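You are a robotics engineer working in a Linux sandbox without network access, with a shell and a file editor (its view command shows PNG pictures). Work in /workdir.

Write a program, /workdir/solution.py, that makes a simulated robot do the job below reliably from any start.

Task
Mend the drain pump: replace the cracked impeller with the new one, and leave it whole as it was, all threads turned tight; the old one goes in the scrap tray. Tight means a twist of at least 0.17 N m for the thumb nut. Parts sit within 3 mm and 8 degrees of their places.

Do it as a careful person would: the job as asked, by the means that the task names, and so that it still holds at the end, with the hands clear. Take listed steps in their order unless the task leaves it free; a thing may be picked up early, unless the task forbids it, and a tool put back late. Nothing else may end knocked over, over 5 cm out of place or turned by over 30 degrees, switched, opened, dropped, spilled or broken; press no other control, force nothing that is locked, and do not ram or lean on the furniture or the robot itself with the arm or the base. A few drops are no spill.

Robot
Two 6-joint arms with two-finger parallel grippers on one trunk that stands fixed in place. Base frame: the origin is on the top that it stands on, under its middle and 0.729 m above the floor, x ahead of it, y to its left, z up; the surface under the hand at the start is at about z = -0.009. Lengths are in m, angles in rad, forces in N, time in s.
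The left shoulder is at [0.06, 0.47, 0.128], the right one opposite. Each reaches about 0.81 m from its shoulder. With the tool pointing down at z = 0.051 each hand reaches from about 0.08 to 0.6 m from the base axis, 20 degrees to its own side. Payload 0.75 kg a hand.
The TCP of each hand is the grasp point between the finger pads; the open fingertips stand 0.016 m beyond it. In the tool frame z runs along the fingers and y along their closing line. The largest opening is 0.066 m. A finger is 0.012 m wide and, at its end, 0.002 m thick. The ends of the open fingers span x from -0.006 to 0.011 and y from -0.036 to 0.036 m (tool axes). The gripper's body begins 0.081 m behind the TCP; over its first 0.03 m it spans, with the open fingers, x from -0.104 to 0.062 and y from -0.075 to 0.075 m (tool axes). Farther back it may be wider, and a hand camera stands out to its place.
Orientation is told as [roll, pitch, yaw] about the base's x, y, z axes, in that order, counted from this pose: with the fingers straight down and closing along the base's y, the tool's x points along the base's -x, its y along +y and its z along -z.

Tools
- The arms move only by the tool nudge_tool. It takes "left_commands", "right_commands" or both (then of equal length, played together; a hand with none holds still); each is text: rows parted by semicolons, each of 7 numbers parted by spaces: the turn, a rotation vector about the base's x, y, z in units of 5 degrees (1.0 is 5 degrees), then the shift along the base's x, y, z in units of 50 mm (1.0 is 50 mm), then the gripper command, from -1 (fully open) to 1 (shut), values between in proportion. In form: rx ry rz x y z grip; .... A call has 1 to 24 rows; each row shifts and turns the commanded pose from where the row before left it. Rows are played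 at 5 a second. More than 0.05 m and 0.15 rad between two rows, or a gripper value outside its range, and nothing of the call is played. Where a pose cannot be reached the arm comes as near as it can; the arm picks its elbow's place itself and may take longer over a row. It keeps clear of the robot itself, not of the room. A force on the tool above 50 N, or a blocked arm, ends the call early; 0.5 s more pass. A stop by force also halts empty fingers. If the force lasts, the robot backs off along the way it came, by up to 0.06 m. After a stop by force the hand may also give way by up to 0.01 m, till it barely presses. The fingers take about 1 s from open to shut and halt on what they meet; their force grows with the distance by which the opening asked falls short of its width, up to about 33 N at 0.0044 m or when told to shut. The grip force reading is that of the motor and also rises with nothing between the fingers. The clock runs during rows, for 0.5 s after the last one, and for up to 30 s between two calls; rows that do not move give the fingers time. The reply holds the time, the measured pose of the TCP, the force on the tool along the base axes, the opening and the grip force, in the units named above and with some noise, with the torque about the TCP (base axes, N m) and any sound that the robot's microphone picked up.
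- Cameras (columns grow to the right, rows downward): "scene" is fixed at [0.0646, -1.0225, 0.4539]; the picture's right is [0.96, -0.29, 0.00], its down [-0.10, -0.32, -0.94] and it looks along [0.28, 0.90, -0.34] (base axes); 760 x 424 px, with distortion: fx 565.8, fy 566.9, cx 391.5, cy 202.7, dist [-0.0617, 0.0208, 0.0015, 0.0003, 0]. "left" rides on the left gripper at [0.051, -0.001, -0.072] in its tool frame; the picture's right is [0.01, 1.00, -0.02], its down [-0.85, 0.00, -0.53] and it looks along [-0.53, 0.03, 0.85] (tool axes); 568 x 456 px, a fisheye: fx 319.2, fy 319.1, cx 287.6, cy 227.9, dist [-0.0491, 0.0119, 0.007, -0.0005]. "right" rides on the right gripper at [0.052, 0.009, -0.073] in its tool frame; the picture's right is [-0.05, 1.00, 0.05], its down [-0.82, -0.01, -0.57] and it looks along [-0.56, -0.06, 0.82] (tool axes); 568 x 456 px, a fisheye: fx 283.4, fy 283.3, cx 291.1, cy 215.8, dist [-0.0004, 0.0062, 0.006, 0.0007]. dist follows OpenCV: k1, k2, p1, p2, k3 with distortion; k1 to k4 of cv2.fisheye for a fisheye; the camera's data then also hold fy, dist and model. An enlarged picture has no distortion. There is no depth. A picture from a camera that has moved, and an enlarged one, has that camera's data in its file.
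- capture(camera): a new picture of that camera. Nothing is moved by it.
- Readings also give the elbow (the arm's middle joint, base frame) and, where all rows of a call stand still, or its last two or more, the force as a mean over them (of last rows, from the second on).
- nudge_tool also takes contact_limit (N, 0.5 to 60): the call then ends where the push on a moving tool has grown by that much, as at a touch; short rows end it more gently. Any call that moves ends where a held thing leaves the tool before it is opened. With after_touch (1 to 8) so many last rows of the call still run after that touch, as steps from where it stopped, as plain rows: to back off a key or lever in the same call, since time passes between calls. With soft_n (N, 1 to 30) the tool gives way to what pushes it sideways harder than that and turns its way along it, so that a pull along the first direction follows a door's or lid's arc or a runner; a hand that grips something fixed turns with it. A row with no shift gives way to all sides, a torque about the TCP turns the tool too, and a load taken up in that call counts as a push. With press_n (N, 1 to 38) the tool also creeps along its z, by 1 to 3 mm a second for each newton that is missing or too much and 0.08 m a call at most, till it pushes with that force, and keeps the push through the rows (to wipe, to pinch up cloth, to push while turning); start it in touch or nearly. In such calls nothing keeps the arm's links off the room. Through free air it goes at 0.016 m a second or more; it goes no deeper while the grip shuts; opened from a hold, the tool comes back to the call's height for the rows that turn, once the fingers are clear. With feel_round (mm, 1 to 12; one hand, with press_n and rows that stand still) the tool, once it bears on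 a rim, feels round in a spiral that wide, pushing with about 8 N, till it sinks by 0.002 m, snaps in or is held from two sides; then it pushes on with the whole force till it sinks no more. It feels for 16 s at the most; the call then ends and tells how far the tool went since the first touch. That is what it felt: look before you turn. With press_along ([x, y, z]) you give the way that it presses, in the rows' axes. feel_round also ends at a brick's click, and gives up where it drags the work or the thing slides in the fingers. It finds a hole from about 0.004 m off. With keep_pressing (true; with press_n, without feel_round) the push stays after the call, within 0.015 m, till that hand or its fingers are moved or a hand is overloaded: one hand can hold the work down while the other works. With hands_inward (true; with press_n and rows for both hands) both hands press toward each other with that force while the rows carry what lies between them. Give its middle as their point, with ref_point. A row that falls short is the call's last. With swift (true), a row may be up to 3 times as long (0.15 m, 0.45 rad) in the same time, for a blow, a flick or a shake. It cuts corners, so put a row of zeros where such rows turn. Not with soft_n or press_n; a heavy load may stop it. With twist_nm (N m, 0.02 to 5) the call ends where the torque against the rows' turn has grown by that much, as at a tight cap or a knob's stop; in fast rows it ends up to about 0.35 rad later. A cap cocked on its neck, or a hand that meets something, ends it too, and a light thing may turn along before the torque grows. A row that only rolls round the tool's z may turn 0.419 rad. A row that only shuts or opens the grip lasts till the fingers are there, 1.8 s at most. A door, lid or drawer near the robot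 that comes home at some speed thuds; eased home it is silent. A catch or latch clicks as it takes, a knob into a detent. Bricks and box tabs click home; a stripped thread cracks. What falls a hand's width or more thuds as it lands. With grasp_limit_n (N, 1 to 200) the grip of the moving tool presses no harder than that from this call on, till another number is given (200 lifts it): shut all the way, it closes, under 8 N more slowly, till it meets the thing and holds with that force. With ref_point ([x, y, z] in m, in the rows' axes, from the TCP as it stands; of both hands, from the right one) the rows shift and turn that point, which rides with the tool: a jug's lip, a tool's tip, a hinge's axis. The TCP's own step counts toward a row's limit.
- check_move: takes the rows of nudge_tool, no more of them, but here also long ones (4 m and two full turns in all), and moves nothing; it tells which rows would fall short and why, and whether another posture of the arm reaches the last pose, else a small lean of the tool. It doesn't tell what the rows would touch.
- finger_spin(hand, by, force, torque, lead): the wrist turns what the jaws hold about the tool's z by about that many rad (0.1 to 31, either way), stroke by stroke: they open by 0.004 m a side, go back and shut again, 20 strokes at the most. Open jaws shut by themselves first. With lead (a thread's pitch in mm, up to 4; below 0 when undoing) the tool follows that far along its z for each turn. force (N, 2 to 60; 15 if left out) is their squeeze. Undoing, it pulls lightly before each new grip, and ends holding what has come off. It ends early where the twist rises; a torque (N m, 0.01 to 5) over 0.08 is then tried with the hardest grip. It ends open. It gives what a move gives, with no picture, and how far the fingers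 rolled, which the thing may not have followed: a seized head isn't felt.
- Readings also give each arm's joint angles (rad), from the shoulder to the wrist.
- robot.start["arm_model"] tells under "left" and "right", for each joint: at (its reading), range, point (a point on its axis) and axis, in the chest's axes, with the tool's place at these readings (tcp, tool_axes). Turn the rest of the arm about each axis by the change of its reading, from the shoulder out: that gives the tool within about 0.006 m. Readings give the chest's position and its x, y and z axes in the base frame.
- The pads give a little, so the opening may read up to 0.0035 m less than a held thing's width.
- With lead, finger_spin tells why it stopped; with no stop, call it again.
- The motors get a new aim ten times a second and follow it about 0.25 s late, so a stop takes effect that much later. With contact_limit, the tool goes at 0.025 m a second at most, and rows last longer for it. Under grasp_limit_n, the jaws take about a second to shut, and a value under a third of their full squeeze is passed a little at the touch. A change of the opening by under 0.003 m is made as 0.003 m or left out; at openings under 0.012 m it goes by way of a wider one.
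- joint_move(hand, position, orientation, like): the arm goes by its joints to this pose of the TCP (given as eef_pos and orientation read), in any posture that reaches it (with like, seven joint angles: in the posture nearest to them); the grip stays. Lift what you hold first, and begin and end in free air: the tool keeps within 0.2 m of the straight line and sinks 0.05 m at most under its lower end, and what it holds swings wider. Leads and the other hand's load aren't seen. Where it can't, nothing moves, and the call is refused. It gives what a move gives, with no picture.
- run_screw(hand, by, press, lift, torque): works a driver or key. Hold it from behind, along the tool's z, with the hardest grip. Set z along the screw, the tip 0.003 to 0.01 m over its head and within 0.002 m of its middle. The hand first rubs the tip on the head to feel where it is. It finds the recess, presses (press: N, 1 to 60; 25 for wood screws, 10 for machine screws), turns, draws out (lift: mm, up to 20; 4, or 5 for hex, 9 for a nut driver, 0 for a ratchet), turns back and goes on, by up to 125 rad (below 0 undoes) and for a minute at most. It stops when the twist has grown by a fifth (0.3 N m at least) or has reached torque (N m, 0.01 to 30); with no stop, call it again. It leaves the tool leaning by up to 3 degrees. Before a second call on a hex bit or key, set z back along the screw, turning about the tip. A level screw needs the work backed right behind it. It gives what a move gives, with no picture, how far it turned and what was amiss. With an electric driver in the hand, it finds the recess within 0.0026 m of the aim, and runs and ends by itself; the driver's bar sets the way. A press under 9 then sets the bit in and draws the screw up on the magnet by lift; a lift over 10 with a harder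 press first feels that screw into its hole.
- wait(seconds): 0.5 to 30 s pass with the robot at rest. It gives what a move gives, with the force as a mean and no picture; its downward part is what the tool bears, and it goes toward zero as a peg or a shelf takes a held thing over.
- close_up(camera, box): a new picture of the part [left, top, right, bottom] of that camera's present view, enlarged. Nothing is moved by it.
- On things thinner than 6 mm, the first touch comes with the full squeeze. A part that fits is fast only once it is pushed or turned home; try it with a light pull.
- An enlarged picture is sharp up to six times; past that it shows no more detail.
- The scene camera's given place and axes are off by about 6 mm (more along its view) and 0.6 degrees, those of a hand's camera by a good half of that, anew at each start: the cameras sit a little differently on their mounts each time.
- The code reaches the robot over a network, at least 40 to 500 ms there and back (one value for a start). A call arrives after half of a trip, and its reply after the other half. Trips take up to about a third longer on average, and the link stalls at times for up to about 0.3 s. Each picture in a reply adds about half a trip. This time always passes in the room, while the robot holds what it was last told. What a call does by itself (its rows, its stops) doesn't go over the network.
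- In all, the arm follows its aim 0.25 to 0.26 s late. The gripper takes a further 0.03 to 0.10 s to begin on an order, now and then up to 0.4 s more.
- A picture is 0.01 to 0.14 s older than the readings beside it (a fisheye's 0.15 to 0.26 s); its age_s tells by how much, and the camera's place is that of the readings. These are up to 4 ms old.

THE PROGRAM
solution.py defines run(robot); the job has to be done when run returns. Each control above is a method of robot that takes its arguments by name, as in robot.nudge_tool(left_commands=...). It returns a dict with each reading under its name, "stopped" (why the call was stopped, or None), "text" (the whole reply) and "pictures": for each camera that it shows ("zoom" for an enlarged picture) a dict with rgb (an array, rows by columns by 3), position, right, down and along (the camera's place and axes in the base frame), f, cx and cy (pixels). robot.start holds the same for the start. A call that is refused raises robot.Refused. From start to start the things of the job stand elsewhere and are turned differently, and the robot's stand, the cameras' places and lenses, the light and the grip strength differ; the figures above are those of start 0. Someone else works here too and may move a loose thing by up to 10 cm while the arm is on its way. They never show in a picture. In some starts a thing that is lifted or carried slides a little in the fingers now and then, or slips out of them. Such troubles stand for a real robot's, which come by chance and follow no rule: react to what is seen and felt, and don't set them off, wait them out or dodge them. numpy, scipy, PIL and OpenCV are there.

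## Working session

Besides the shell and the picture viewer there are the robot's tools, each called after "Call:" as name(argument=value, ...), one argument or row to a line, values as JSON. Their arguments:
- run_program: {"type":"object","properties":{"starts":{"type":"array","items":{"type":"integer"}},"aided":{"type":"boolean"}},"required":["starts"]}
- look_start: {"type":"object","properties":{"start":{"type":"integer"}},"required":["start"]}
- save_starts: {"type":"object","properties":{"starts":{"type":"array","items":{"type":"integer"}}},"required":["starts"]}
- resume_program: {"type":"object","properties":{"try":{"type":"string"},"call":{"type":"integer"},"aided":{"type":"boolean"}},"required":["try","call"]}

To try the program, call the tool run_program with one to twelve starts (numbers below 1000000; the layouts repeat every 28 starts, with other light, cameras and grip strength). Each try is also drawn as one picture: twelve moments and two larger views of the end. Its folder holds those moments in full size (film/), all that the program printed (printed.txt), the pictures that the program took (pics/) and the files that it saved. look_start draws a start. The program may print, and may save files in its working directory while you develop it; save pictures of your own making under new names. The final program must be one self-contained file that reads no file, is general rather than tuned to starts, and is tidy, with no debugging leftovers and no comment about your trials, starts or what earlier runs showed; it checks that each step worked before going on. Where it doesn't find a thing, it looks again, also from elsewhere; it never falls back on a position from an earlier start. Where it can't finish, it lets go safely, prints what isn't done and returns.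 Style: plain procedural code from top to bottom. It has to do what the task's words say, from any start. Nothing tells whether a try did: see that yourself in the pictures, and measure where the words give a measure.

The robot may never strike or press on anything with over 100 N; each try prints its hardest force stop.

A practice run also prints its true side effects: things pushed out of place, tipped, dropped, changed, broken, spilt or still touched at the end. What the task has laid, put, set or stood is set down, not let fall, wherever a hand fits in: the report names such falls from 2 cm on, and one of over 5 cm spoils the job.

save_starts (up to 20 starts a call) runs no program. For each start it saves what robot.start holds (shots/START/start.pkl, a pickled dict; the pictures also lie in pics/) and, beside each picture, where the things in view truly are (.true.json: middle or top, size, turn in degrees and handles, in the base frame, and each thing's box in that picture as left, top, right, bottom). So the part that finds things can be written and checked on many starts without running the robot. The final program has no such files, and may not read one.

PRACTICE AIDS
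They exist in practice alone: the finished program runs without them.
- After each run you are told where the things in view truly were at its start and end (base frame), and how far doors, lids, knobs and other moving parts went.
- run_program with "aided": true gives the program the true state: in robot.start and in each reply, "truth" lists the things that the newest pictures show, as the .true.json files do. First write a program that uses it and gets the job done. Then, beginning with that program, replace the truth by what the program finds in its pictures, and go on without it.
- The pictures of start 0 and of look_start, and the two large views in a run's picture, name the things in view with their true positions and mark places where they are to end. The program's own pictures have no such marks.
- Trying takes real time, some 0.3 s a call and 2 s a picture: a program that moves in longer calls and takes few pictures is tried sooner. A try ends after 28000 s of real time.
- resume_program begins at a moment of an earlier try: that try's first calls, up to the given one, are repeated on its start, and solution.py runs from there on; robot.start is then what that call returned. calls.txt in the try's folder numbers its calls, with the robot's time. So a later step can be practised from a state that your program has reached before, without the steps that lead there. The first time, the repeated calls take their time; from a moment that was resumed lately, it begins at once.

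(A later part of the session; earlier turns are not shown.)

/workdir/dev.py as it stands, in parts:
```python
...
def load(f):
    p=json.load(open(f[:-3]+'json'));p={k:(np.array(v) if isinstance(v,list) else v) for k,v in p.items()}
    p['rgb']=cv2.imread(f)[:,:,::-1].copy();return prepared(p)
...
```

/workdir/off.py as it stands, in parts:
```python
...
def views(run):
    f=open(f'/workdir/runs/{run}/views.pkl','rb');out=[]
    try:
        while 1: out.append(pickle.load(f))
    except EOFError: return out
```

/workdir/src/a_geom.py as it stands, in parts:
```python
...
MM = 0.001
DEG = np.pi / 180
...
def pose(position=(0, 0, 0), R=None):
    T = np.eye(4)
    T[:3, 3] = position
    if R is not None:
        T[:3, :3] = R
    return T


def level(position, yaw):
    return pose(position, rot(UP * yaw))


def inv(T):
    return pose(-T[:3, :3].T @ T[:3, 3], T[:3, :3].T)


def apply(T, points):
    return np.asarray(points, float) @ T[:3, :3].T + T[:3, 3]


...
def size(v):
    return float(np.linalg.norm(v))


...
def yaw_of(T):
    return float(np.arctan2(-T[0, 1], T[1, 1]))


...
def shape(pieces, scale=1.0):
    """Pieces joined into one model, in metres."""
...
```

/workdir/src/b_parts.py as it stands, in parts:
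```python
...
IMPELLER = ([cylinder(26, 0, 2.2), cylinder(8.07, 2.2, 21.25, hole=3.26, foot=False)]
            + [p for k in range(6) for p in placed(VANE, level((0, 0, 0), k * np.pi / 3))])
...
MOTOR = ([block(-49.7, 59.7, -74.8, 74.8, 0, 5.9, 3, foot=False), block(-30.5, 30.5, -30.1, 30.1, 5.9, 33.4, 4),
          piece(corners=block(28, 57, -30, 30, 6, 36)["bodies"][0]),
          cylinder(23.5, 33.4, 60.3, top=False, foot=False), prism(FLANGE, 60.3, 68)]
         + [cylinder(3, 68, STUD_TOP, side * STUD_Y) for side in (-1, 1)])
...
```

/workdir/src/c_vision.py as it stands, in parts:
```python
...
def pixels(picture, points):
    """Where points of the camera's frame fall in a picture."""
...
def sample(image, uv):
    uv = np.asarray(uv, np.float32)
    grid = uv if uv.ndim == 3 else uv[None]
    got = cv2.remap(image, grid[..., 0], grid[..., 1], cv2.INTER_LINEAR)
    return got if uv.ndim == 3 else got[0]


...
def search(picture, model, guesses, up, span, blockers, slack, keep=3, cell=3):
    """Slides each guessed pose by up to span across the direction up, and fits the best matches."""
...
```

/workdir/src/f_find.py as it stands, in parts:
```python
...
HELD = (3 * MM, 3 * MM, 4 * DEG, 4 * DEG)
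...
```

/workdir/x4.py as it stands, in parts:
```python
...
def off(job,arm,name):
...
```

```bash
cd /workdir && cat src/e_look.py src/f_find.py src/g_handle.py src/y_job.py src/z_dev.py
```

```text
# ---------------------------------------------------------------- looking with the hands' cameras

# How far a fit may stray from its guess: across, in height, in tilt and in turn.
FREE = (0.02, 0.02, 5 * DEG, 5 * DEG)


def mm(job):
    """The length, in metres, of a model's millimetre."""
    return job["x"][SCALE] * MM


def pump_pose(job, x=None):
    place = (job["x"] if x is None else x)[PUMP]
    return level(place[:3], place[3])


def pump_shape(job, without=()):
    pieces = list(MOTOR)
    for name in job["fitted"]:
        if name not in without:
            pieces += placed(PARTS[name]["pieces"], pose(PARTS[name]["seat"]))
    return shape(pieces, job["x"][SCALE])


def part_shape(job, name):
    return shape(TRAY) if name == "tray" else shape(PARTS[name]["pieces"], job["x"][SCALE])


def seat(job, name):
    return pump_pose(job) @ pose(np.array(PARTS[name]["seat"]) * mm(job))


def zoom(job, arm, points, margin):
    """An enlarged picture of these points (camera frame) and the margin round them."""
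    points = points[points[:, 2] > 0.02]
    if not len(points):
        points = np.array([[0, 0, 0.1]])
    flat, extra = points[:, :2] / points[:, 2:], margin / points[:, 2:]
    low, high = np.clip((flat - extra).min(axis=0), -1.2, 1.0), np.clip((flat + extra).max(axis=0), -1.0, 1.2)
    corners = pixels(arm["lens"], np.array([[a[0], b[1], 1] for a in (low, high) for b in (low, high)]))
    first = np.array([corners[:2, 0].max(), corners[::2, 1].max()])
    last = np.array([corners[2:, 0].min(), corners[1::2, 1].min()])
    frame = np.array(arm["lens"]["rgb"].shape[1::-1]) - 1
    first = np.clip(np.minimum(first, (first + last) / 2 - 20), 0, frame - 40)
    last = np.clip(last, first + 40, frame)
    reply = job["robot"].close_up(camera=arm["name"], box=[int(v) for v in np.r_[first, last]])
    return prepared(reply["pictures"]["zoom"])


def in_the_way(job, arm, held=True, pump=None):
    """What may hide a thing from the hand's camera: the fingers, what they hold, and the pump."""
    back = inv(camera_mount(job, arm))
    blockers = [(finger_shape(arm["gap"]), back)]
    if held and arm["holds"]:
        blockers.append((part_shape(job, arm["holds"]), back @ arm["hold"]))
    if pump:
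        blockers.append((pump, inv(camera_pose(job, arm)) @ pump_pose(job)))
    return blockers


def calibrate_camera(job, arm):
    """Finds the camera's true place on the hand from the outline of the fingers."""
    for gap, yaw in ((WIDEST, 0.0), (0.05, -0.6), (WIDEST, -1.2)):
        glide(job, arm, [hand((0.22, 0.24 * arm["side"], 0.28), yaw * arm["side"])])
        set_fingers(job, arm, gap)
        back, fingers = inv(arm["camera"]), finger_shape(arm["gap"])
        picture = zoom(job, arm, apply(back, fingers["edges"][:, :3][fingers["edges"][:, 2] > 0]), 0.012)
        guesses = [shifted(back, UP * depth * MM) for depth in range(-24, 25, 2)]
        fits = search(picture, fingers, guesses, UP, 0.015, (), (4 * MM, 4 * MM, 0.12 * DEG, 0.12 * DEG), keep=4)
        if fits and fits[0]["score"] > 0.75:
            show(job, "fingers", picture, fingers, fits[0])  #D
            log("camera", minus(inv(fits[0]["pose"]), arm["camera"]) * 1000)  #D
            arm["camera"] = inv(fits[0]["pose"])
            return
    raise RuntimeError(f"the {arm['name']} camera does not show its fingers clearly")


def learn(job, arm, found, may_have_moved):
    """Corrects the calibration and the pump's place by a fit of the pump (a Kalman step)."""
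    start, spread = job["x"], job["spread"].copy()
    offsets = SLOTS[arm["name"]] + np.arange(6)
    spread[offsets, offsets] += 0.0003 ** 2

    def surprise(x):
        expected = inv(camera_pose(job, arm, x)) @ pump_pose(job, x)
        return minus(found["pose"], pose(expected[:3, 3] * start[SCALE] / x[SCALE], expected[:3, :3]))

    for loose in ([True] if may_have_moved else [False, True]):
        spread[PUMP, PUMP] += loose * np.diag([0.02, 0.02, 0.0001, 0.2]) ** 2
        x = start
        for _ in range(3):
            miss = surprise(x)
            H = np.transpose([(miss - surprise(x + step)) / 1e-6 for step in 1e-6 * np.eye(len(x))])
            noise = np.linalg.inv(found["info"] + np.eye(6)) + 0.0007 ** 2 * H[:, offsets] @ H[:, offsets].T
            weight = np.linalg.inv(H @ spread @ H.T + noise)
            miss = miss + H @ (x - start)
            x = start + spread @ H.T @ weight @ miss
        log("   learn", arm["name"], loose, "chi %.1f" % (miss @ weight @ miss), "pump", x[PUMP].round(4), "scale %.4f" % x[SCALE], (x[offsets] * 1000).round(0))  #D
        if miss @ weight @ miss < 60:
            spread -= spread @ H.T @ weight @ H @ spread
            job["x"], job["spread"] = x, (spread + spread.T) / 2
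            return True
    return False


def look_at_pump(job, arm, span=0.008, may_have_moved=True, without=()):
    """Looks for the pump within span of where it was. Gives the picture if it is there."""
    model, blockers = pump_shape(job, without), in_the_way(job, arm)
    view, was = inv(camera_pose(job, arm)), pump_pose(job)
    picture = zoom(job, arm, apply(view @ was, model["edges"][:, :3]), span)
    tiles = np.arange(-(span // 0.05), span // 0.05 + 1) * 0.06
    turns = np.arange(-1, 2) * 2.5 if span < 0.015 else np.arange(-7, 8) * 6
    guesses = [view @ shifted(was, (x, y, 0)) @ level((0, 0, 0), turn * DEG) for x in tiles for y in tiles for turn in turns]
    fits = search(picture, model, guesses, view[:3, 2], min(span, 0.04), blockers, FREE, 2 if span < 0.015 else 6)
    if fits and span >= 0.015:
        fits = [fit(picture, model, fits[0]["pose"], blockers, tie(UP, *FREE))]
    if fits: show(job, "pump", picture, model, fits[0], blockers)  #D
    if fits and fits[0]["score"] > 0.55 and fits[0]["count"] > 100 and learn(job, arm, fits[0], may_have_moved):
        return picture
    return None


def calibrate_arm(job, arm):
    """Looks at the pump from several sides, which shows how the joints' readings are off and how large the parts are."""
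    side, seen = arm["side"], 0
    for x, y, z, yaw in ((0.0, 0.11, 0.27, 0.2), (-0.05, 0.05, 0.21, -0.5), (0.03, 0.08, 0.21, 1.6),
                         (0.0, 0.04, 0.185, 0.5), (-0.02, 0.08, 0.25, 0.9), (0.02, 0.1, 0.23, 0.0)):
        if seen < 4:
            glide(job, arm, [hand(pump_pose(job)[:3, 3] + (x, y * side, z), -yaw * side)])
            seen += bool(look_at_pump(job, arm, 0.012 if seen > 1 else 0.035, False) or look_at_pump(job, arm, 0.11))
    if seen < 4:
        raise RuntimeError(f"the {arm['name']} camera does not show the pump clearly")



# ---------------------------------------------------------------- finding loose things and free places

LYING = (0.01, 1.2 * MM, 0.7 * DEG, 10 * DEG)
LOOSE = (0.01, 0.008, 12 * DEG, 10 * DEG)
HELD = (3 * MM, 3 * MM, 4 * DEG, 4 * DEG)


def turned(T, name, span, step):
    """T turned about its own axis by up to span each way, as far as its symmetry tells turns apart."""
    turns = PARTS[name]["turns"] if name in PARTS else 2
    span = min(span, np.pi / turns) if turns else 0
    count = int(np.ceil(span / step))
    return [T @ level((0, 0, 0), angle) for angle in np.linspace(-span, span, 2 * count + 1)]


def radius_of(model):
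    return float(np.linalg.norm(model["edges"][:, :2], axis=1).max())


def match(job, arm, name, guesses, span, turn, slack, picture=None, keep=3):
    """The best fit of a thing within span and turn of the guessed poses; "at" is its pose in the base frame."""
    model, view = part_shape(job, name), inv(camera_pose(job, arm))
    blockers = in_the_way(job, arm, arm["holds"] != name, pump_shape(job, [name]))
    picture = picture or zoom(job, arm, apply(view @ guesses[0], model["edges"][:, :3]), span)
    radius = radius_of(model) * picture["f"] / max((view @ guesses[0])[2, 3], 0.03)
    cell = int(np.clip(radius / 22, 2, 6))
    guesses = [view @ T for guess in guesses for T in turned(guess, name, turn, 1.8 * cell / radius)]
    fits = search(picture, model, guesses, view[:3, 2], span, blockers, slack, keep, cell)
    if not fits:
        return {"score": 0.0, "count": 0, "at": inv(view) @ guesses[0]}
    if keep > 1: show(job, name, picture, model, fits[0], blockers)  #D
    share = min(fits[0]["count"] / (0.25 * len(model["edges"])), 1)
    return dict(fits[0], at=inv(view) @ fits[0]["pose"], score=fits[0]["score"] * share, picture=picture)


def see_hold(job, arm, span=5 * MM):
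    """Measures how the held part sits in the fingers. False if it is no longer there."""
    name = arm["holds"]
    if arm["gap"] > 0.4 * PARTS[name]["width"] * mm(job):
        found = match(job, arm, name, [tool_pose(job, arm) @ arm["hold"]], span, 3 * DEG, HELD)
        if found["score"] > 0.5:
            log("   hold", name, (minus(inv(tool_pose(job, arm)) @ found["at"], arm["hold"]) * 1000).round(1))  #D
            arm["hold"] = inv(tool_pose(job, arm)) @ found["at"]
            return True
    return False


# ---------------------------------------------------------------- handling parts

PAD_MIDDLE = 3.0 * MM
NUT_AXIS = 2.0 * MM
WRIST_END = 2.85


def held_pose(job, arm):
    return tool_pose(job, arm) @ arm["hold"]


def travel(job, arm, goal):
    """Goes to goal at a height at which the fingers, and what they hold, clear the pump."""
    now = tool_pose(job, arm)
    hang = max(FINGERTIP, arm["hold"][2, 3] if arm["holds"] else 0)
    top = max([STUD_TOP] + [PARTS[name]["seat"][2] + PARTS[name]["top"] for name in job["fitted"]])
    height = pump_pose(job)[2, 3] + top * mm(job) + hang + 0.018
    glide(job, arm, [shifted(T, UP * (height - T[2, 3])) for T in (now, goal) if T[2, 3] < height - 0.003] + [goal])


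def rest(job, arm):
    goal = hand((0.22, 0.3 * arm["side"], 0.29), -0.6 * arm["side"])
    if size(minus(goal, tool_pose(job, arm))) > 0.05:
        travel(job, arm, goal)


def grasp_pose(job, name, T, yaw, lean=0.0):
    """The tool's pose that has the part at T between the pads, leaning away from the shoulder by lean."""
    tips = apply(T, UP * PARTS[name]["tips"] * mm(job))
    R = swing(UP, T[:3, 2]) @ rot(UP * yaw) @ rot((0, -lean, 0)) @ FINGERS_DOWN
    return pose(tips, R) @ pose((-NUT_AXIS if "nut" in name else -PAD_MIDDLE, 0, -FINGERTIP))


def open_round(job, name):
    return min(PARTS[name]["width"] * mm(job) + 0.012, WIDEST)


def shut_on(job, arm, name, T):
    """Shuts the fingers on the part that lies at T."""
    set_fingers(job, arm, 0)
    if abs(arm["gap"] + 1.5 * MM - PARTS[name]["width"] * mm(job)) > 3.5 * MM:
        log("   GAP", name, arm["gap"])  #D
        ease(job, arm, open_round(job, name))
        return False
    arm["holds"], arm["hold"] = name, inv(tool_pose(job, arm)) @ T
    return True

# ---------------------------------------------------------------- the job

def new_job(robot):
    start = robot.start
    spread = np.diag(ARM_SPREAD * 2 + [0.03, 0.1, 0.1, 0.008, 0.5]) ** 2
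    job = {"robot": robot, "arms": {}, "x": np.r_[np.zeros(36), 0.96, 0.25, 0.0, 0.005, 0.0], "spread": spread,
           "fitted": ["old impeller", "housing", "cover", "left nut", "right nut"], "lying": {}}
    chest = pose(start["chest position"], squared(np.transpose(start["chest axes"])))
    for name, side in (("left", 1), ("right", -1)):
        model = start["arm_model"][name]
        job["arms"][name] = {"name": name, "side": side, "model": model, "chest": chest, "lens": start["pictures"][name],
                             "shoulder": apply(chest, model["point"][1]), "trim": np.zeros(6), "lead": np.zeros(6),
                             "grip": -1.0, "holds": None, "hold": None}
    take_readings(job, start)
    for arm in job["arms"].values():
        lens = arm["lens"]
        arm["camera"] = inv(arm["read"]) @ pose(lens["position"], squared(np.c_[lens["right"], lens["down"], lens["along"]]))
        arm["aim"] = arm["q"] + sag(arm, arm["q"])
    return job
import os, pickle, time, base64  #D
np.set_printoptions(precision=4, suppress=True, linewidth=200)  #D
DEV = {"n": 0, "calls": 0, "trace": [], "t0": time.time(), "truth": None}  #D
def log(*a):  #D
    with open("log.txt", "a") as f: print("[%d]" % DEV["calls"], *a, file=f)  #D
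def trace(job, arm, reply):  #D
    DEV["trace"].append((DEV["calls"], arm["name"], arm["aim"].copy(), arm["q"].copy(), arm["force"], arm["torque"], arm["gap"], arm["holds"]))  #D
    extra = [l for l in reply["text"].split("\n") if not l.startswith(("left_", "right_", "chest", "clock", "left joints", "right joints"))]  #D
    if extra: log("TEXT", extra)  #D
def state(job, arm, tag=""):  #D
    T = inv(pump_pose(job)) @ tool_pose(job, arm) @ pose((0, 0, FINGERTIP))  #D
    log("  *", tag, arm["name"], "tip", (T[:3, 3] / mm(job)).round(1), "lean", (T[:2, 2] / DEG).round(1), "F", arm["force"], "M", arm["torque"], "gap", arm["gap"], "lead", ((arm["aim"] - arm["q"] - sag(arm, arm["q"])) * 1000).round(0))  #D
def tell(*names):  #D
    for t in DEV["truth"] or []:  #D
        if any(n in t["name"] for n in names) and "centre" in t: log("   TRUE", t["name"], t["centre"], t.get("yaw"), t.get("tilt"), t.get("foot_top_z"), t["size"])  #D
def show(job, tag, picture, model, found, blockers=()):  #D
    DEV["n"] += 1  #D
    im = picture["rgb"][:, :, ::-1].copy()  #D
    rows = visible(picture, model, found["pose"], blockers)  #D
    if len(rows):  #D
        _, uv, n = projected(picture, rows, found["pose"]); o, st = edges_across(picture, uv, n, 3)  #D
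        for (u, v), g in zip(uv, (st * (abs(o) < 1.3)).max(1) > .25): cv2.circle(im, (int(u * 16), int(v * 16)), 12, (0, 255, 0) if g else (0, 0, 255), -1, cv2.LINE_AA, 4)  #D
    name = "d%04d_%03d_%s" % (DEV["calls"], DEV["n"], tag.replace(" ", "_"))  #D
    cv2.putText(im, "%.2f %d" % (found["score"], found["count"]), (5, 40), 0, .7, (0, 255, 255), 2)  #D
    cv2.imwrite(name + ".jpg", im, [cv2.IMWRITE_JPEG_QUALITY, 85])  #D
    meta = {k: picture[k] for k in ("f", "cx", "cy", "position")}  #D
    with open("views.pkl", "ab") as f: pickle.dump(dict(name=name, tag=tag, meta=meta, found=found, scale=job["x"][SCALE], fitted=list(job["fitted"]), blockers=[({k: m[k] for k in ("faces", "first")}, T) for m, T in blockers]), f)  #D
    log("  saw", name, "score %.2f" % found["score"], found["count"])  #D
def checkpoint(job, tag):  #D
    log("CHECKPOINT", tag, "real %.0f s" % (time.time() - DEV["t0"]))  #D
    keep = dict(job, robot=None, arms={k: dict(a, lens=dict(a["lens"], rgb=np.zeros(a["lens"]["rgb"].shape[:2] + (0,)))) for k, a in job["arms"].items()})  #D
    with open("states.pkl", "ab") as f: pickle.dump((DEV["calls"], tag, keep), f)  #D
    pickle.dump(DEV["trace"], open("trace.pkl", "wb"))  #D
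class Counted:  #D
    def __init__(s, robot): s.r = robot; s.start = robot.start; s.Refused = robot.Refused  #D
    def __getattr__(s, k):  #D
        def f(**a):  #D
            DEV["calls"] += 1  #D
            r = getattr(s.r, k)(**a)  #D
            DEV["truth"] = r.get("truth")  #D
            return r  #D
        return f  #D
```

```bash
cd /workdir && cat x4.py dev.py off.py mont.py; nproc; free -g
```

```text
def nut_h(job,arm,name,h):
    f=match(job,arm,name,[shifted(seat(job,name),UP*(h+d*MM)) for d in(0,-1.5,1.5)],4*MM,0,(.3*MM,3*MM,.3*DEG,.1))
    p=(inv(seat(job,name))@f['at'])[:3,3];log('   NUT',(p*1000).round(2));return p[2]
def off(job,arm,name):
    S=seat(job,name);G=grasp_pose(job,name,S,heading(arm,S[:3,3]));set_fingers(job,arm,open_round(job,name))
    travel(job,arm,shifted(G,UP*.03));look_at_pump(job,arm);h=nut_h(job,arm,name,0);tell('nut')
    glide(job,arm,[shifted(grasp_pose(job,name,seat(job,name),heading(arm,S[:3,3])),UP*.002)],.008);ease(job,arm)
    for i in range(8):
        roll(job,arm,-WRIST_END,NUT_AXIS);state(job,arm,'back')
        if i in(0,1,4): look_at_pump(job,arm,without=[name])
        settle(job,arm,grasp_pose(job,name,shifted(seat(job,name),UP*h*.8),hand_angles(arm,tool_pose(job,arm))[0]),.012,1*MM,1.2*MM,.1)
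        assert shut_on(job,arm,name,shifted(seat(job,name),UP*h));state(job,arm,'shut')
        if i==0:
            push(job,arm,8);state(job,arm,'push')
            for d in(.03,.03,.04,.1,.2): roll(job,arm,wrist_angle(arm)+d,NUT_AXIS);state(job,arm,'break')
            ease(job,arm);state(job,arm,'ease')
        roll(job,arm,WRIST_END if i<7 else 0,NUT_AXIS,.9*MM*(i<6));h=min(h+.9*MM,5.5*MM);state(job,arm,'rolled')
        if i<7: arm['holds']=None;ease(job,arm,open_round(job,name))
    job['fitted'].remove(name)
    see_hold(job,arm);glide(job,arm,[shifted(tool_pose(job,arm),UP*.004)],.002,free=False);state(job,arm,'pull');see_hold(job,arm);tell('nut')
    glide(job,arm,[shifted(tool_pose(job,arm),UP*.012)],.004);state(job,arm,'pull')
def put(job,arm,x,y):
    name=arm['holds'];p=apply(pump_pose(job),(x,y,0));now=held_pose(job,arm)
    T=level(p,yaw_of(now)+heading(arm,p)-heading(arm,now[:3,3]))
    travel(job,arm,shifted(T,UP*.02)@inv(arm['hold']));state(job,arm,'above');see_hold(job,arm)
    for d in(4,-1,-2.5):
        glide(job,arm,[shifted(T,UP*d*MM)@inv(arm['hold'])],.004,free=d>0);state(job,arm,'down %.1f'%((held_pose(job,arm)-T)[2,3]*1000))
    ease(job,arm,open_round(job,name));arm['holds']=None;state(job,arm,'open');job['lying'][name]=T
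    glide(job,arm,[shifted(tool_pose(job,arm),UP*.04)])
    f=match(job,arm,name,[T],.008,.1,LYING);log('  LIES',(minus(f['at'],T)*1000).round(1));tell(name.split()[-1])
def lift(job,arm,name,by,lean,yaw):
    set_fingers(job,arm,open_round(job,name))
    travel(job,arm,shifted(grasp_pose(job,name,seat(job,name),yaw,lean),UP*.035));look_at_pump(job,arm)
    f=match(job,arm,name,[seat(job,name)],.004,.05 if lean else .6,HELD);log('  SEAT',(minus(f['at'],seat(job,name))*1000).round(1));T=f['at'];T=level(T[:3,3],yaw_of(T))
    G=grasp_pose(job,name,T,yaw,lean)
    glide(job,arm,[shifted(G,UP*.002)],.008);settle(job,arm,G,across=.6*MM);assert shut_on(job,arm,name,T);state(job,arm,'shut');see_hold(job,arm);job['fitted'].remove(name)
    checkpoint(job,'grip '+name)
    for d in by:
        glide(job,arm,[shifted(G,UP*d*MM)],.003,free=False);state(job,arm,'lift');look_at_pump(job,arm);see_hold(job,arm);tell(name.split()[-1],'motor')
def survey(job,arm):
    s=arm['side'];set_fingers(job,arm,WIDEST)
    for x,y,z,yaw,lean in((0,.03,.175,1.1,.3),(-.04,.02,.17,0,.35),(0,.09,.2,1.2,0)):
        travel(job,arm,pose(pump_pose(job)[:3,3]+(x,y*s,z),rot(UP*-yaw*s)@rot((0,-lean,0))@FINGERS_DOWN));look_at_pump(job,arm);tell('impeller')
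def run(robot):
    robot=Counted(robot);job=new_job(robot);L,R=job['arms']['left'],job['arms']['right']
    for a in(L,R): calibrate_camera(job,a)
    glide(job,R,[hand((0.22,-0.12,0.3),0.3,(0.15,0.35,0))])
    assert look_at_pump(job,R,0.11)
    calibrate_arm(job,R);rest(job,R)
    calibrate_arm(job,L)
    off(job,L,'left nut');put(job,L,.1,.12);rest(job,L);checkpoint(job,'left off')
    off(job,R,'right nut');put(job,R,.105,-.05);rest(job,R);checkpoint(job,'right off')
    p=pump_pose(job)[:3,3];lean=float(np.clip((distance(L,p)-.5)/.25,.01,.4))
    lift(job,L,'cover',(4,12,26),lean,heading(L,p));put(job,L,.06,.24);survey(job,L);rest(job,L);checkpoint(job,'cover off')
    lift(job,L,'housing',(4,20,40,66),lean,heading(L,p));put(job,L,-.06,.18);survey(job,L);rest(job,L);checkpoint(job,'housing off')
    survey(job,R);rest(job,R);checkpoint(job,'open')
import json,pickle,glob,sys,time,os
exec(open('/workdir/src/a_geom.py').read());exec(open('/workdir/src/c_vision.py').read())
from scipy.spatial.transform import Rotation as Rot
np.set_printoptions(precision=4,suppress=True,linewidth=200)
def load(f):
    p=json.load(open(f[:-3]+'json'));p={k:(np.array(v) if isinstance(v,list) else v) for k,v in p.items()}
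    p['rgb']=cv2.imread(f)[:,:,::-1].copy();return prepared(p)
def campose(p):
    u,_,vt=np.linalg.svd(np.c_[p['right'],p['down'],p['along']]);return pose(p['position'],u@vt)
def truth(s):
    th={}
    for c in ['scene','left','right']:
        for t in json.load(open(f'/workdir/shots/{s}/pics/000_{c}.true.json'))['things']: th[t['name']]=t
    return th
def true_pump(s):
    t=truth(s);sc=(t['pump motor']['size'][0]+t['pump motor']['size'][1]+t['pump motor']['size'][2]+t['inlet cover']['size'][0]+t['pump housing']['size'][1])/.620
    c=t['inlet cover']['centre'];return level([c[0],c[1],c[2]-.122*sc],(t['inlet cover']['yaw']+90)*DEG),sc
def draw(p,model,T,blockers=(),im=None,k=1):
    if im is None: im=cv2.resize(p['rgb'][:,:,::-1],None,fx=k,fy=k,interpolation=cv2.INTER_CUBIC)
    rows=visible(p,model,T,blockers)
    if len(rows)==0: return im
    pts,uv,n=projected(p,rows,T);o,st=edges_across(p,uv,n,3);ok=(st*(abs(o)<1.3)).max(1)>.25
    for (u,v),g in zip(uv,ok): cv2.circle(im,(int(((u+.5)*k-.5)*16),int(((v+.5)*k-.5)*16)),12,(0,255,0) if g else (0,0,255),-1,cv2.LINE_AA,4)
    return im
def tile(ims,cols,out='/workdir/v/a.jpg'):
    h=max(i.shape[0] for i in ims);w=max(i.shape[1] for i in ims)
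    W=np.zeros((h*((len(ims)+cols-1)//cols),w*cols,3),np.uint8)
    for k,i in enumerate(ims): W[k//cols*h:k//cols*h+i.shape[0],k%cols*w:k%cols*w+i.shape[1]]=i
    cv2.imwrite(out,W,[cv2.IMWRITE_JPEG_QUALITY,92])
def bundle(build,P,free,views,widths=(5,4,3,2,1.5,1,1,.8),psig=1.5):
    """views: dicts with pic,T,name,scale,blockers"""
    from scipy.spatial import cKDTree
    for w in widths:
        H=np.eye(len(free))/psig**2;b=np.zeros(len(free));keep=[]
        M0=build(P);M1=[build(dict(P,**{k:P[k]+.002})) for k in free]
        cache={}
        for v in views:
            key=(v['name'],v['scale'])
            if key not in cache: cache[key]=(shape(M0[v['name']],v['scale']),[shape([dict(q,bodies=[]) for q in m[v['name']]],v['scale']) for m in M1])
            m0,m1=cache[key];p=v['pic'];T=v['T'];eye=inv(T)[:3,3]
            rows=visible(p,m0,T,v.get('blockers',()),most=5000)
            if len(rows)<20: continue
            pts,uv,n=projected(p,rows,T)
            moves=[np.eye(3)[k]+0*pts for k in range(3)]+[np.cross(np.eye(3)[k],pts-T[:3,3]) for k in range(3)]
            J=np.stack([((pixels(p,pts+1e-5*m)-uv)*n).sum(1)/1e-5 for m in moves],1)
            K=[]
            for m in m1:
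                r=outlines(m,eye);d,i=cKDTree(r[:,:3]).query(rows[:,:3])
                K.append(np.where(d<2e-5,((pixels(p,apply(T,r[i,:3]))-uv)*n).sum(1)/.002,0))
            K=np.array(K).T
            o,st=edges_across(p,uv,n,int(2*w)+2);l=st*np.exp(-.5*(o/w)**2);i=l.argmax(1);a=np.arange(len(i))
            wt=l[a,i]/np.maximum(st[a,i],1)/(2*w)**2;r=o[a,i]
            A=(J.T*wt)@J+np.diag([1e4]*3+[100]*3);B=(J.T*wt)@K;ga=(J.T*wt)@r
            H+=(K.T*wt)@K-B.T@np.linalg.solve(A,B);b+=(K.T*wt)@r-B.T@np.linalg.solve(A,ga);keep.append((v,A,B,ga))
        d=np.linalg.solve(H,b)
        for k,x in zip(free,d):P[k]+=x
        for v,A,B,ga in keep: v['T']=plus(v['T'],np.linalg.solve(A,ga-B@d))
    sd=np.sqrt(np.diag(np.linalg.inv(H)))
    print(' '.join('%s=%.2f(%.2f)'%(k,P[k],s) for k,s in zip(free,sd)))
exec(open('/workdir/dev.py').read())
for f in sorted(glob.glob('/workdir/src/[b-y]_*.py')): exec(open(f).read())
log=lambda *a:None
show=lambda *a:None
def job_for(s):
    class R: pass
    r=R();r.start=pickle.load(open(f'/workdir/shots/{s}/start.pkl','rb'));return new_job(r)
def states(run):
    f=open(f'/workdir/runs/{run}/states.pkl','rb');out=[]
    try:
        while 1: out.append(pickle.load(f))
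    except EOFError: return out
def views(run):
    f=open(f'/workdir/runs/{run}/views.pkl','rb');out=[]
    try:
        while 1: out.append(pickle.load(f))
    except EOFError: return out
import sys
from PIL import Image, ImageDraw
# usage: mont.py out cols scale files...
out,cols,sc=sys.argv[1],int(sys.argv[2]),float(sys.argv[3])
fs=sys.argv[4:]
ims=[Image.open(f).convert('RGB') for f in fs]
ims=[i.resize((int(i.width*sc),int(i.height*sc)),Image.LANCZOS) for i in ims]
w=max(i.width for i in ims);h=max(i.height for i in ims)
W=Image.new('RGB',(w*cols,h*((len(ims)+cols-1)//cols)))
for k,i in enumerate(ims):
    W.paste(i,(k%cols*w,k//cols*h))
    ImageDraw.Draw(W).text((k%cols*w+3,k//cols*h+3),fs[k].replace('runs/','').replace('pics/','')[-34:],fill=(255,255,0))
W.save(out,quality=90)
2
               total        used        free      shared  buff/cache   available
Mem:               3           0           3           0           0           3
Swap:              0           0           0
```

```bash
cd /workdir && ls runs/014_start27 | head -120; ls runs/014_start27/pics | tail -30; tail -60 runs/014_start27/log.txt
```

```text
calls.txt
d0002_001_fingers.jpg
d0004_002_fingers.jpg
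d0006_003_pump.jpg
d0008_004_pump.jpg
d0010_005_pump.jpg
d0012_006_pump.jpg
d0014_007_pump.jpg
d0017_008_pump.jpg
d0019_009_pump.jpg
d0021_010_pump.jpg
d0023_011_pump.jpg
d0026_012_pump.jpg
d0027_013_left_nut.jpg
d0031_014_pump.jpg
d0043_015_pump.jpg
d0059_016_pump.jpg
d0086_017_left_nut.jpg
d0088_018_left_nut.jpg
d0091_019_left_nut.jpg
d0097_020_left_nut.jpg
d0101_021_pump.jpg
d0102_022_right_nut.jpg
d0106_023_pump.jpg
d0121_024_pump.jpg
d0134_025_pump.jpg
d0155_026_right_nut.jpg
d0157_027_right_nut.jpg
d0160_028_right_nut.jpg
d0166_029_right_nut.jpg
d0170_030_pump.jpg
d0171_031_cover.jpg
d0178_032_cover.jpg
d0180_033_pump.jpg
d0181_034_cover.jpg
d0183_035_pump.jpg
d0184_036_cover.jpg
d0186_037_pump.jpg
d0187_038_cover.jpg
d0189_039_cover.jpg
d0195_040_cover.jpg
d0198_041_pump.jpg
d0200_042_pump.jpg
d0202_043_pump.jpg
d0206_044_pump.jpg
d0207_045_housing.jpg
d0214_046_housing.jpg
d0216_047_pump.jpg
d0217_048_housing.jpg
d0219_049_pump.jpg
d0220_050_housing.jpg
d0222_051_pump.jpg
d0223_052_housing.jpg
d0226_053_housing.jpg
d0228_054_housing.jpg
d0234_055_housing.jpg
d0237_056_pump.jpg
d0239_057_pump.jpg
d0241_058_pump.jpg
d0245_059_pump.jpg
d0247_060_pump.jpg
d0249_061_pump.jpg
film
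film.png
log.txt
pics
printed.txt
solution.py
states.pkl
trace.pkl
views.pkl
254_zoom.json
254_zoom.png
256_zoom.json
256_zoom.png
257_zoom.json
257_zoom.png
260_zoom.json
260_zoom.png
261_zoom.json
261_zoom.png
263_zoom.json
263_zoom.png
264_zoom.json
264_zoom.png
266_zoom.json
266_zoom.png
272_zoom.json
272_zoom.png
276_zoom.json
276_zoom.png
278_zoom.json
278_zoom.png
280_zoom.json
280_zoom.png
284_zoom.json
284_zoom.png
286_zoom.json
286_zoom.png
288_zoom.json
288_zoom.png
[216]   saw d0216_047_pump score 0.78 181
[216]    learn left True chi 6.8 pump [ 0.2636 -0.0092  0.0104  0.0368] scale 0.9963 [ 17.  -1.   7. -42. -32. -40.]
[217]   saw d0217_048_housing score 0.71 561
[217]    hold housing [-0.1  0.   0.   0.7 -0.6  1.1]
[217]    TRUE pump housing [0.245, -0.012, 0.099] -88.0 1 [0.079, 0.118] [0.128, 0.106, 0.038]
[217]    TRUE pump motor [0.266, -0.011, 0.074] -88.0 0 [0.011, 0.137] [0.15, 0.11, 0.126]
[218]   * lift left tip [  1.1  -3.1 107.7] lean [ 1.6 -4. ] F [ 0.2 -1.1 -2.9] M [-0.01  0.    0.03] gap 0.0429 lead [  4. -23.  -8.  -1.   3.  -7.]
[219]   saw d0219_049_pump score 0.76 156
[219]    learn left True chi 21.6 pump [ 0.2628 -0.0085  0.0103  0.0437] scale 0.9966 [ 17.  -2.   9. -42. -32. -39.]
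[220]   saw d0220_050_housing score 0.69 575
[220]    hold housing [-0.  -0.   0.  -0.4 -0.9 -0.2]
[220]    TRUE pump housing [0.244, -0.012, 0.111] -88.0 1 [0.091, 0.131] [0.128, 0.106, 0.038]
[220]    TRUE pump motor [0.266, -0.011, 0.074] -88.0 0 [0.011, 0.137] [0.15, 0.11, 0.126]
[221]   * lift left tip [  2.4  -3.2 127.6] lean [ 1.4 -3.9] F [-1.  -0.1 -3.1] M [-0.08  0.    0.02] gap 0.0429 lead [ -4. -24.  -7.  -2.  -1.  -2.]
[222]   saw d0222_051_pump score 0.91 81
[223]   saw d0223_052_housing score 0.72 619
[223]    hold housing [ 0.   0.  -0.  -1.4  0.4  0.2]
[223]    TRUE pump housing [0.245, -0.012, 0.131] -88.0 1 [0.111, 0.152] [0.128, 0.106, 0.038]
[223]    TRUE pump motor [0.266, -0.011, 0.074] -88.0 0 [0.011, 0.137] [0.15, 0.11, 0.126]
[224]   * lift left tip [  2.   -2.6 152.9] lean [ 1.4 -4.1] F [ 0.6  0.  -3. ] M [-0.07  0.02  0.01] gap 0.0429 lead [  3. -12. -27.  -4.  13.   3.]
[226]   saw d0226_053_housing score 0.72 622
[226]    hold housing [-0.  -0.   0.   0.6 -0.   0.4]
[226]    TRUE pump housing [0.245, -0.012, 0.157] -88.0 1 [0.136, 0.177] [0.128, 0.106, 0.038]
[226]    TRUE pump motor [0.266, -0.011, 0.074] -88.0 0 [0.011, 0.137] [0.15, 0.11, 0.126]
[227]   * above left tip [-61.4 180.7  41. ] lean [ 1.8 -4.4] F [-0.6 -1.4  2. ] M [ 0.06 -0.01 -0.01] gap 0.0429 lead [-7.  8.  6.  0.  1. -5.]
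[228]   saw d0228_054_housing score 0.72 622
[228]    hold housing [-0.  -0.   0.   0.4 -0.1  0.4]
[229]   * down 2.1 left tip [-58.6 178.7  28.1] lean [ 1.9 -5. ] F [ 0.3 -0.5  1.5] M [0.07 0.01 0.  ] gap 0.0429 lead [-4.  9.  9.  0.  0. -5.]
[230]   * down 0.8 left tip [-58.6 178.7  26.8] lean [ 1.9 -4.9] F [0.4 1.7 7.7] M [0.14 0.27 0.02] gap 0.0429 lead [  8.  12.  16.  -3. -13.   0.]
[231]   * down 0.7 left tip [-58.5 178.5  26.7] lean [ 2.  -4.9] F [-1.1  3.5 11.3] M [ 0.07  0.46 -0.19] gap 0.0429 lead [  7.  15.  17.  -0. -16.   4.]
[232]   * open left tip [-58.9 179.5  26.4] lean [ 1.9 -4.7] F [-0.6  0.4 -1.7] M [-0.04  0.    0.03] gap 0.0547 lead [ 1. -6. -0. -2. -4.  2.]
[234]   saw d0234_055_housing score 0.80 696
[234]   LIES [0.6 0.1 0.5 2.4 2.2 1.7]
[234]    TRUE pump housing [0.176, 0.165, 0.03] -87.0 0 [0.011, 0.049] [0.128, 0.106, 0.038]
[237]   saw d0237_056_pump score 0.63 912
[237]    learn left True chi 31.8 pump [ 0.2643 -0.0089  0.0096  0.0342] scale 0.9983 [ 16.  -5.  15. -42. -35. -40.]
[237]    TRUE new impeller [0.136, -0.065, 0.022] -6.0 0 [0.011, 0.033] [0.052, 0.049, 0.022]
[237]    TRUE cracked impeller [0.261, -0.011, 0.092] -88.0 0 [0.081, 0.103] [0.052, 0.049, 0.022]
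[239]   saw d0239_057_pump score 0.64 953
[239]    learn left True chi 1.1 pump [ 0.264  -0.0081  0.0096  0.033 ] scale 0.9982 [ 16.  -5.  15. -42. -35. -40.]
[239]    TRUE new impeller [0.136, -0.065, 0.022] -6.0 0 [0.011, 0.033] [0.052, 0.049, 0.022]
[239]    TRUE cracked impeller [0.261, -0.011, 0.092] -88.0 0 [0.081, 0.103] [0.052, 0.049, 0.022]
[241]   saw d0241_058_pump score 0.65 982
[241]    learn left True chi 12.1 pump [ 0.2641 -0.0083  0.0096  0.0353] scale 0.9984 [ 15.  -8.  19. -42. -38. -41.]
[241]    TRUE new impeller [0.136, -0.065, 0.022] -6.0 0 [0.011, 0.033] [0.052, 0.049, 0.022]
[241]    TRUE cracked impeller [0.261, -0.011, 0.092] -88.0 0 [0.081, 0.103] [0.052, 0.049, 0.022]
[242] CHECKPOINT housing off real 597 s
[245]   saw d0245_059_pump score 0.66 981
[245]    learn right True chi 0.2 pump [ 0.2639 -0.0076  0.0096  0.0363] scale 0.9983 [-23.   2.  -2.  63. -11. -24.]
[245]    TRUE new impeller [0.136, -0.065, 0.022] -6.0 0 [0.011, 0.033] [0.052, 0.049, 0.022]
[245]    TRUE cracked impeller [0.261, -0.011, 0.092] -88.0 0 [0.081, 0.103] [0.052, 0.049, 0.022]
[247]   saw d0247_060_pump score 0.64 963
[247]    learn right True chi 0.8 pump [ 0.2645 -0.0072  0.0097  0.0365] scale 0.9984 [-23.   2.  -3.  63. -10. -24.]
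[247]    TRUE new impeller [0.136, -0.065, 0.022] -6.0 0 [0.011, 0.033] [0.052, 0.049, 0.022]
[247]    TRUE cracked impeller [0.261, -0.011, 0.092] -88.0 0 [0.081, 0.103] [0.052, 0.049, 0.022]
[249]   saw d0249_061_pump score 0.64 953
[249]    learn right True chi 3.5 pump [ 0.2644 -0.0074  0.0099  0.0366] scale 0.9983 [-23.   2.  -4.  64. -10. -24.]
[249]    TRUE new impeller [0.136, -0.065, 0.022] -6.0 0 [0.011, 0.033] [0.052, 0.049, 0.022]
[249]    TRUE cracked impeller [0.261, -0.011, 0.092] -88.0 0 [0.081, 0.103] [0.052, 0.049, 0.022]
[250] CHECKPOINT open real 607 s
```

```bash
cd /workdir && python3 mont.py v/a.jpg 3 0.85 runs/014_start27/pics/{276,278,280,284,286,288}_zoom.png; python3 -c "
from PIL import Image
print(Image.open('runs/014_start27/pics/288_zoom.png').size)"; cat runs/014_start27/printed.txt | tail -20; tail -5 runs/014_start27/calls.txt | cut -c1-200
```

```text
(568, 568)
246 401.0 s nudge_tool
247 401.1 s close_up
248 404.2 s nudge_tool
249 404.4 s close_up
250 406.9 s nudge_tool
```

View /workdir/v/a.jpg

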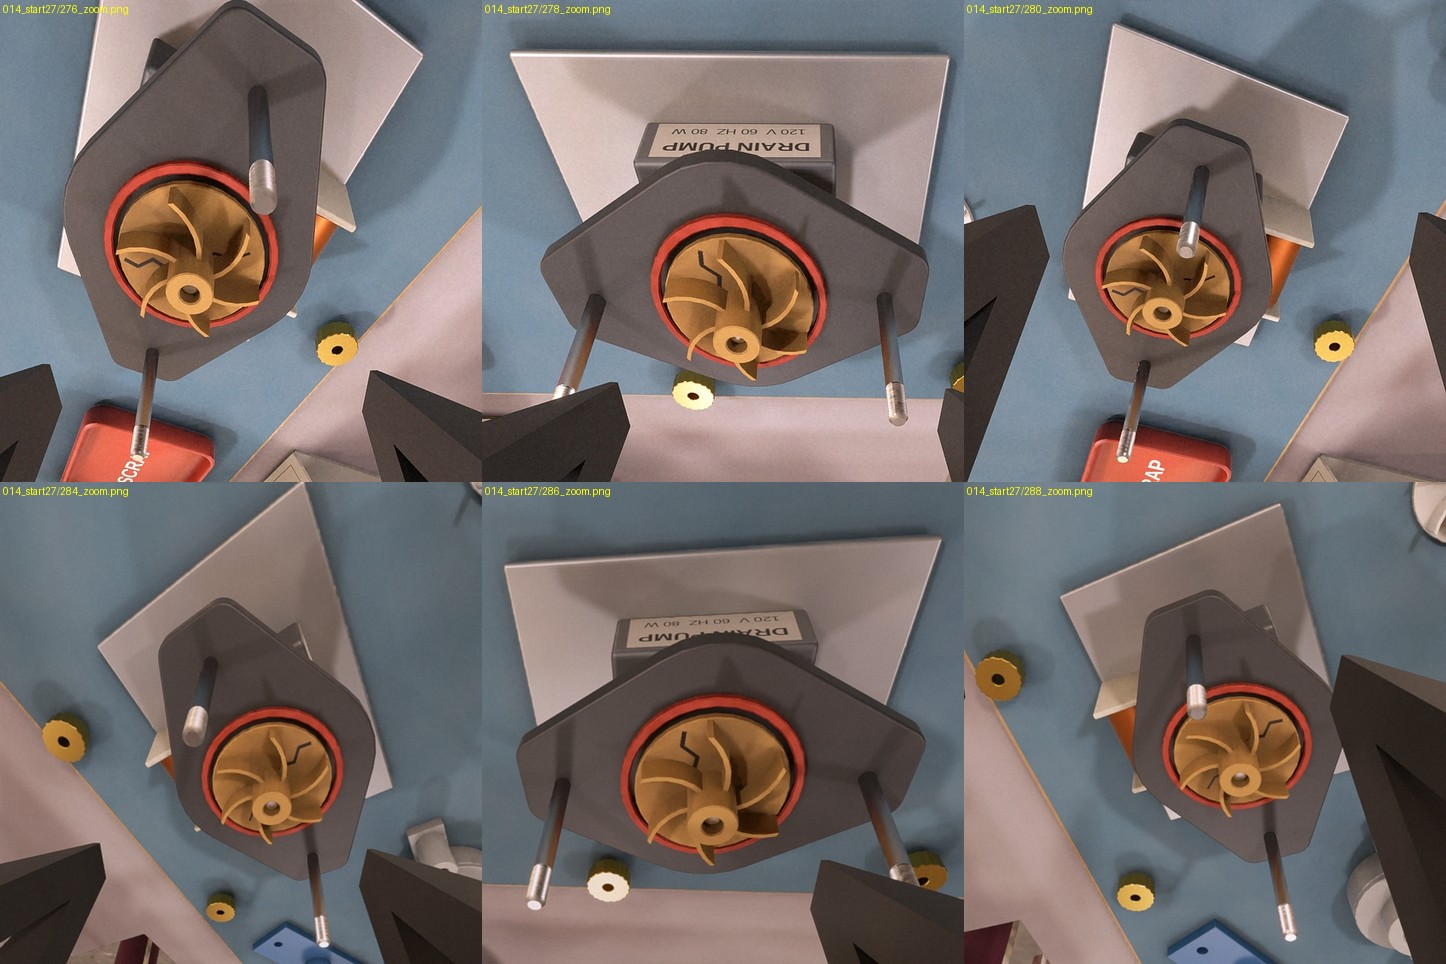

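```bash
cd /workdir && cat >> off.py <<'EOF'
def views_with_pics(run,tags=None,after=0):
    js={}
    for f in glob.glob(f'/workdir/runs/{run}/pics/*_zoom.json'):
        j=json.load(open(f));js.setdefault((round(j['f'],1),round(j['cx'],1),round(j['cy'],1)),[]).append((f,np.array(j['position'])))
    out=[]
    for v in views(run):
        if (tags and v['tag'] not in tags) or int(v['name'][1:5])<after: continue
        m=v['meta'];c=js.get((round(m['f'],1),round(m['cx'],1),round(m['cy'],1)))
        if not c: continue
        v['file']=min(c,key=lambda a:size(a[1]-np.array(m['position'])))[0][:-4]+'png';out.append(v)
    return out
EOF
cat > t.py <<'EOF'
exec(open('/workdir/off.py').read())
for run in ['014_start27','014_start8']:
  for v in views_with_pics(run,['pump'],230):
    if v['fitted']!=['old impeller'] or v['found']['count']<500: continue
    p=load(v['file']);m=shape(IMPELLER,v['scale']);T=v['found']['pose']@pose((0,0,70*MM*v['scale']))
    f=search(p,m,[T@level((0,0,0),a*DEG) for a in range(0,60,3)],T[:3,2],.004,[(shape(MOTOR,v['scale']),v['found']['pose'])],HELD)[0]
    r=inv(T)@f['pose'];print(v['file'],round(f['score'],2),(r[:3,3]*1000).round(2),round(yaw_of(r)/DEG,1))
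EOF
python3 t.py; python3 - <<'EOF'
exec(open('/workdir/off.py').read())
for v in views_with_pics('014_start27',['left nut','right nut']): print(v['name'],v['file'],v['found']['score'])
EOF
```

```text
/workdir/runs/014_start27/pics/276_zoom.png 0.88 [-0.05  0.03  0.33] 30.2
/workdir/runs/014_start27/pics/278_zoom.png 0.84 [-0.02 -0.    0.2 ] 30.2
/workdir/runs/014_start27/pics/280_zoom.png 0.85 [-0.03  0.27  0.66] 30.2
/workdir/runs/014_start27/pics/284_zoom.png 0.83 [-0.16 -0.24  0.71] 30.2
/workdir/runs/014_start27/pics/286_zoom.png 0.82 [-0.33 -0.05  0.72] 30.2
/workdir/runs/014_start27/pics/288_zoom.png 0.8 [-0.05 -0.07  0.39] 30.1
/workdir/runs/014_start8/pics/289_zoom.png 0.87 [-0.05  0.14  0.48] 30.3
/workdir/runs/014_start8/pics/291_zoom.png 0.85 [-0.14  0.04  0.42] 30.1
/workdir/runs/014_start8/pics/293_zoom.png 0.86 [-0.09  0.24  0.58] 30.3
/workdir/runs/014_start8/pics/297_zoom.png 0.8 [-0.2  -0.46  1.02] 30.3
/workdir/runs/014_start8/pics/300_zoom.png 0.81 [-0.5  -0.07  0.86] 30.2
/workdir/runs/014_start8/pics/302_zoom.png 0.78 [-0.1  -0.36  0.76] 30.2
d0027_013_left_nut /workdir/runs/014_start27/pics/033_zoom.png 0.5548579350168632
d0086_017_left_nut /workdir/runs/014_start27/pics/108_zoom.png 0.4306703489014664
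d0088_018_left_nut /workdir/runs/014_start27/pics/111_zoom.png 0.4429931575672886
d0091_019_left_nut /workdir/runs/014_start27/pics/114_zoom.png 0.38039647343131183
d0097_020_left_nut /workdir/runs/014_start27/pics/121_zoom.png 0.4047521483359541
d0102_022_right_nut /workdir/runs/014_start27/pics/127_zoom.png 0.48865201835913874
d0155_026_right_nut /workdir/runs/014_start27/pics/188_zoom.png 0.5075854719755487
d0157_027_right_nut /workdir/runs/014_start27/pics/190_zoom.png 0.4731182795698925
d0160_028_right_nut /workdir/runs/014_start27/pics/193_zoom.png 0.45591272995315907
d0166_029_right_nut /workdir/runs/014_start27/pics/200_zoom.png 0.4102569794440168
```

```bash
cd /workdir && python3 mont.py v/a.jpg 3 0.85 runs/014_start27/pics/{033,108,121,127,188,200}_zoom.png
```

```text
(no output)
```

View /workdir/v/a.jpg

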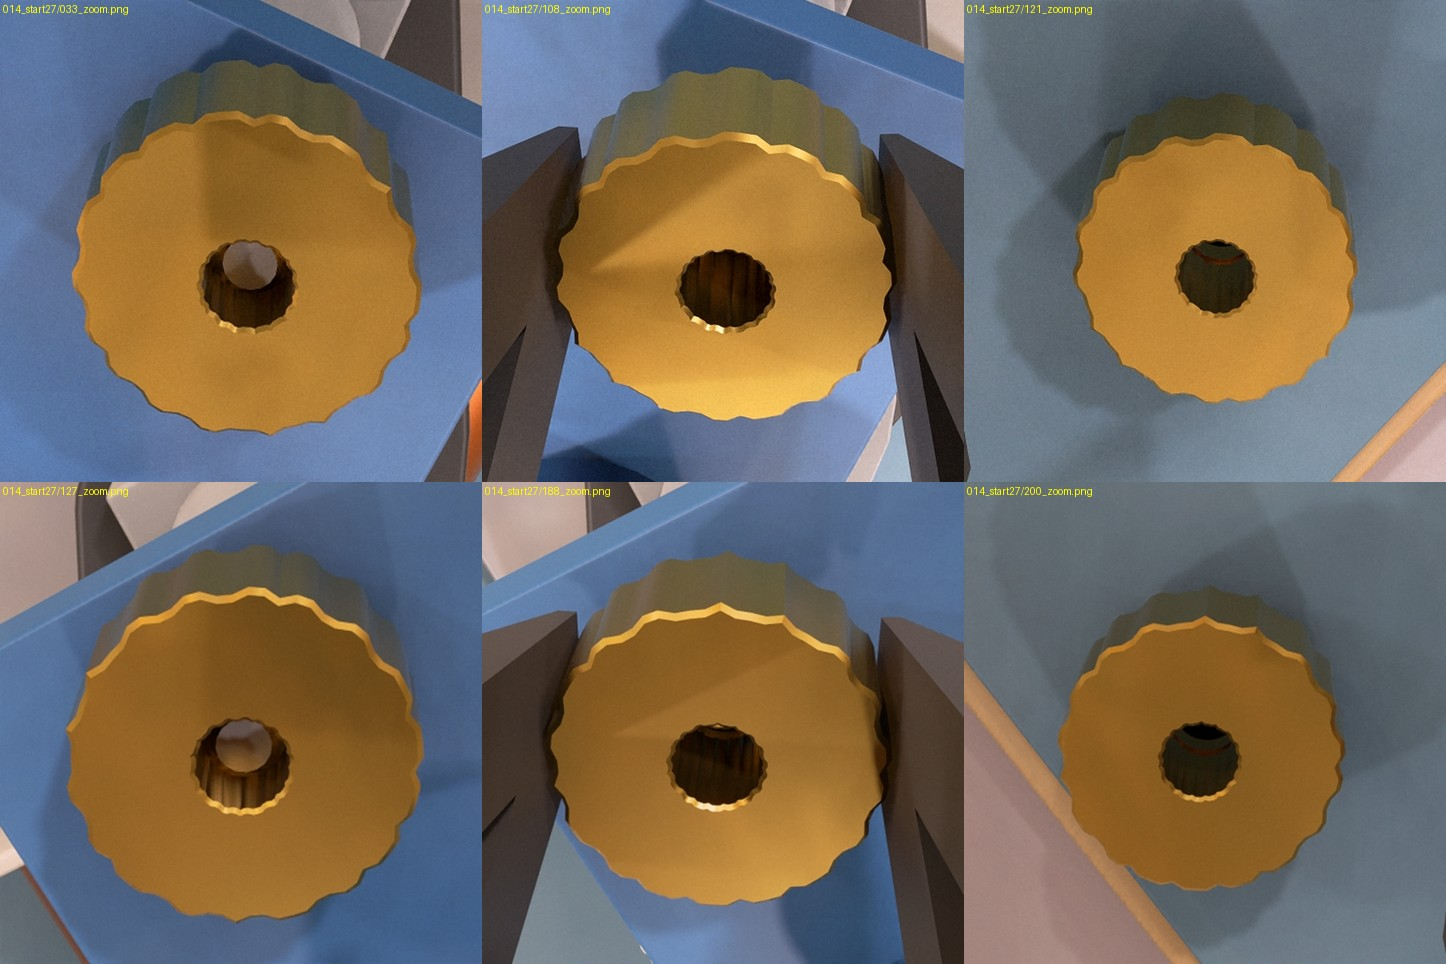

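```bash
cd /workdir && cat > t.py <<'EOF'
exec(open('/workdir/off.py').read())
vs=views_with_pics('014_start27',['left nut','right nut'])
ims=[]
for v in [vs[0],vs[5],vs[4],vs[9],vs[1],vs[6]]:
    p=load(v['file']);T=v['found']['pose'];s=v['scale']*MM
    a=np.arange(1440)*2*np.pi/1440
    for r in (np.arange(10.8,13.6,.03),np.arange(2.5,4,.03)):
        P=np.stack([r[:,None]*np.cos(a),r[:,None]*np.sin(a),15.9+0*r[:,None]*a],-1)*s
        uv=pixels(p,apply(T,P.reshape(-1,3))).reshape(len(r),1440,2)
        ims.append(sample(p['rgb'],uv)[:,:,::-1])
    ims.append(np.zeros((4,1440,3),np.uint8))
cv2.imwrite('v/a.jpg',np.vstack(ims))
EOF
python3 t.py
```

```text
(no output)
```

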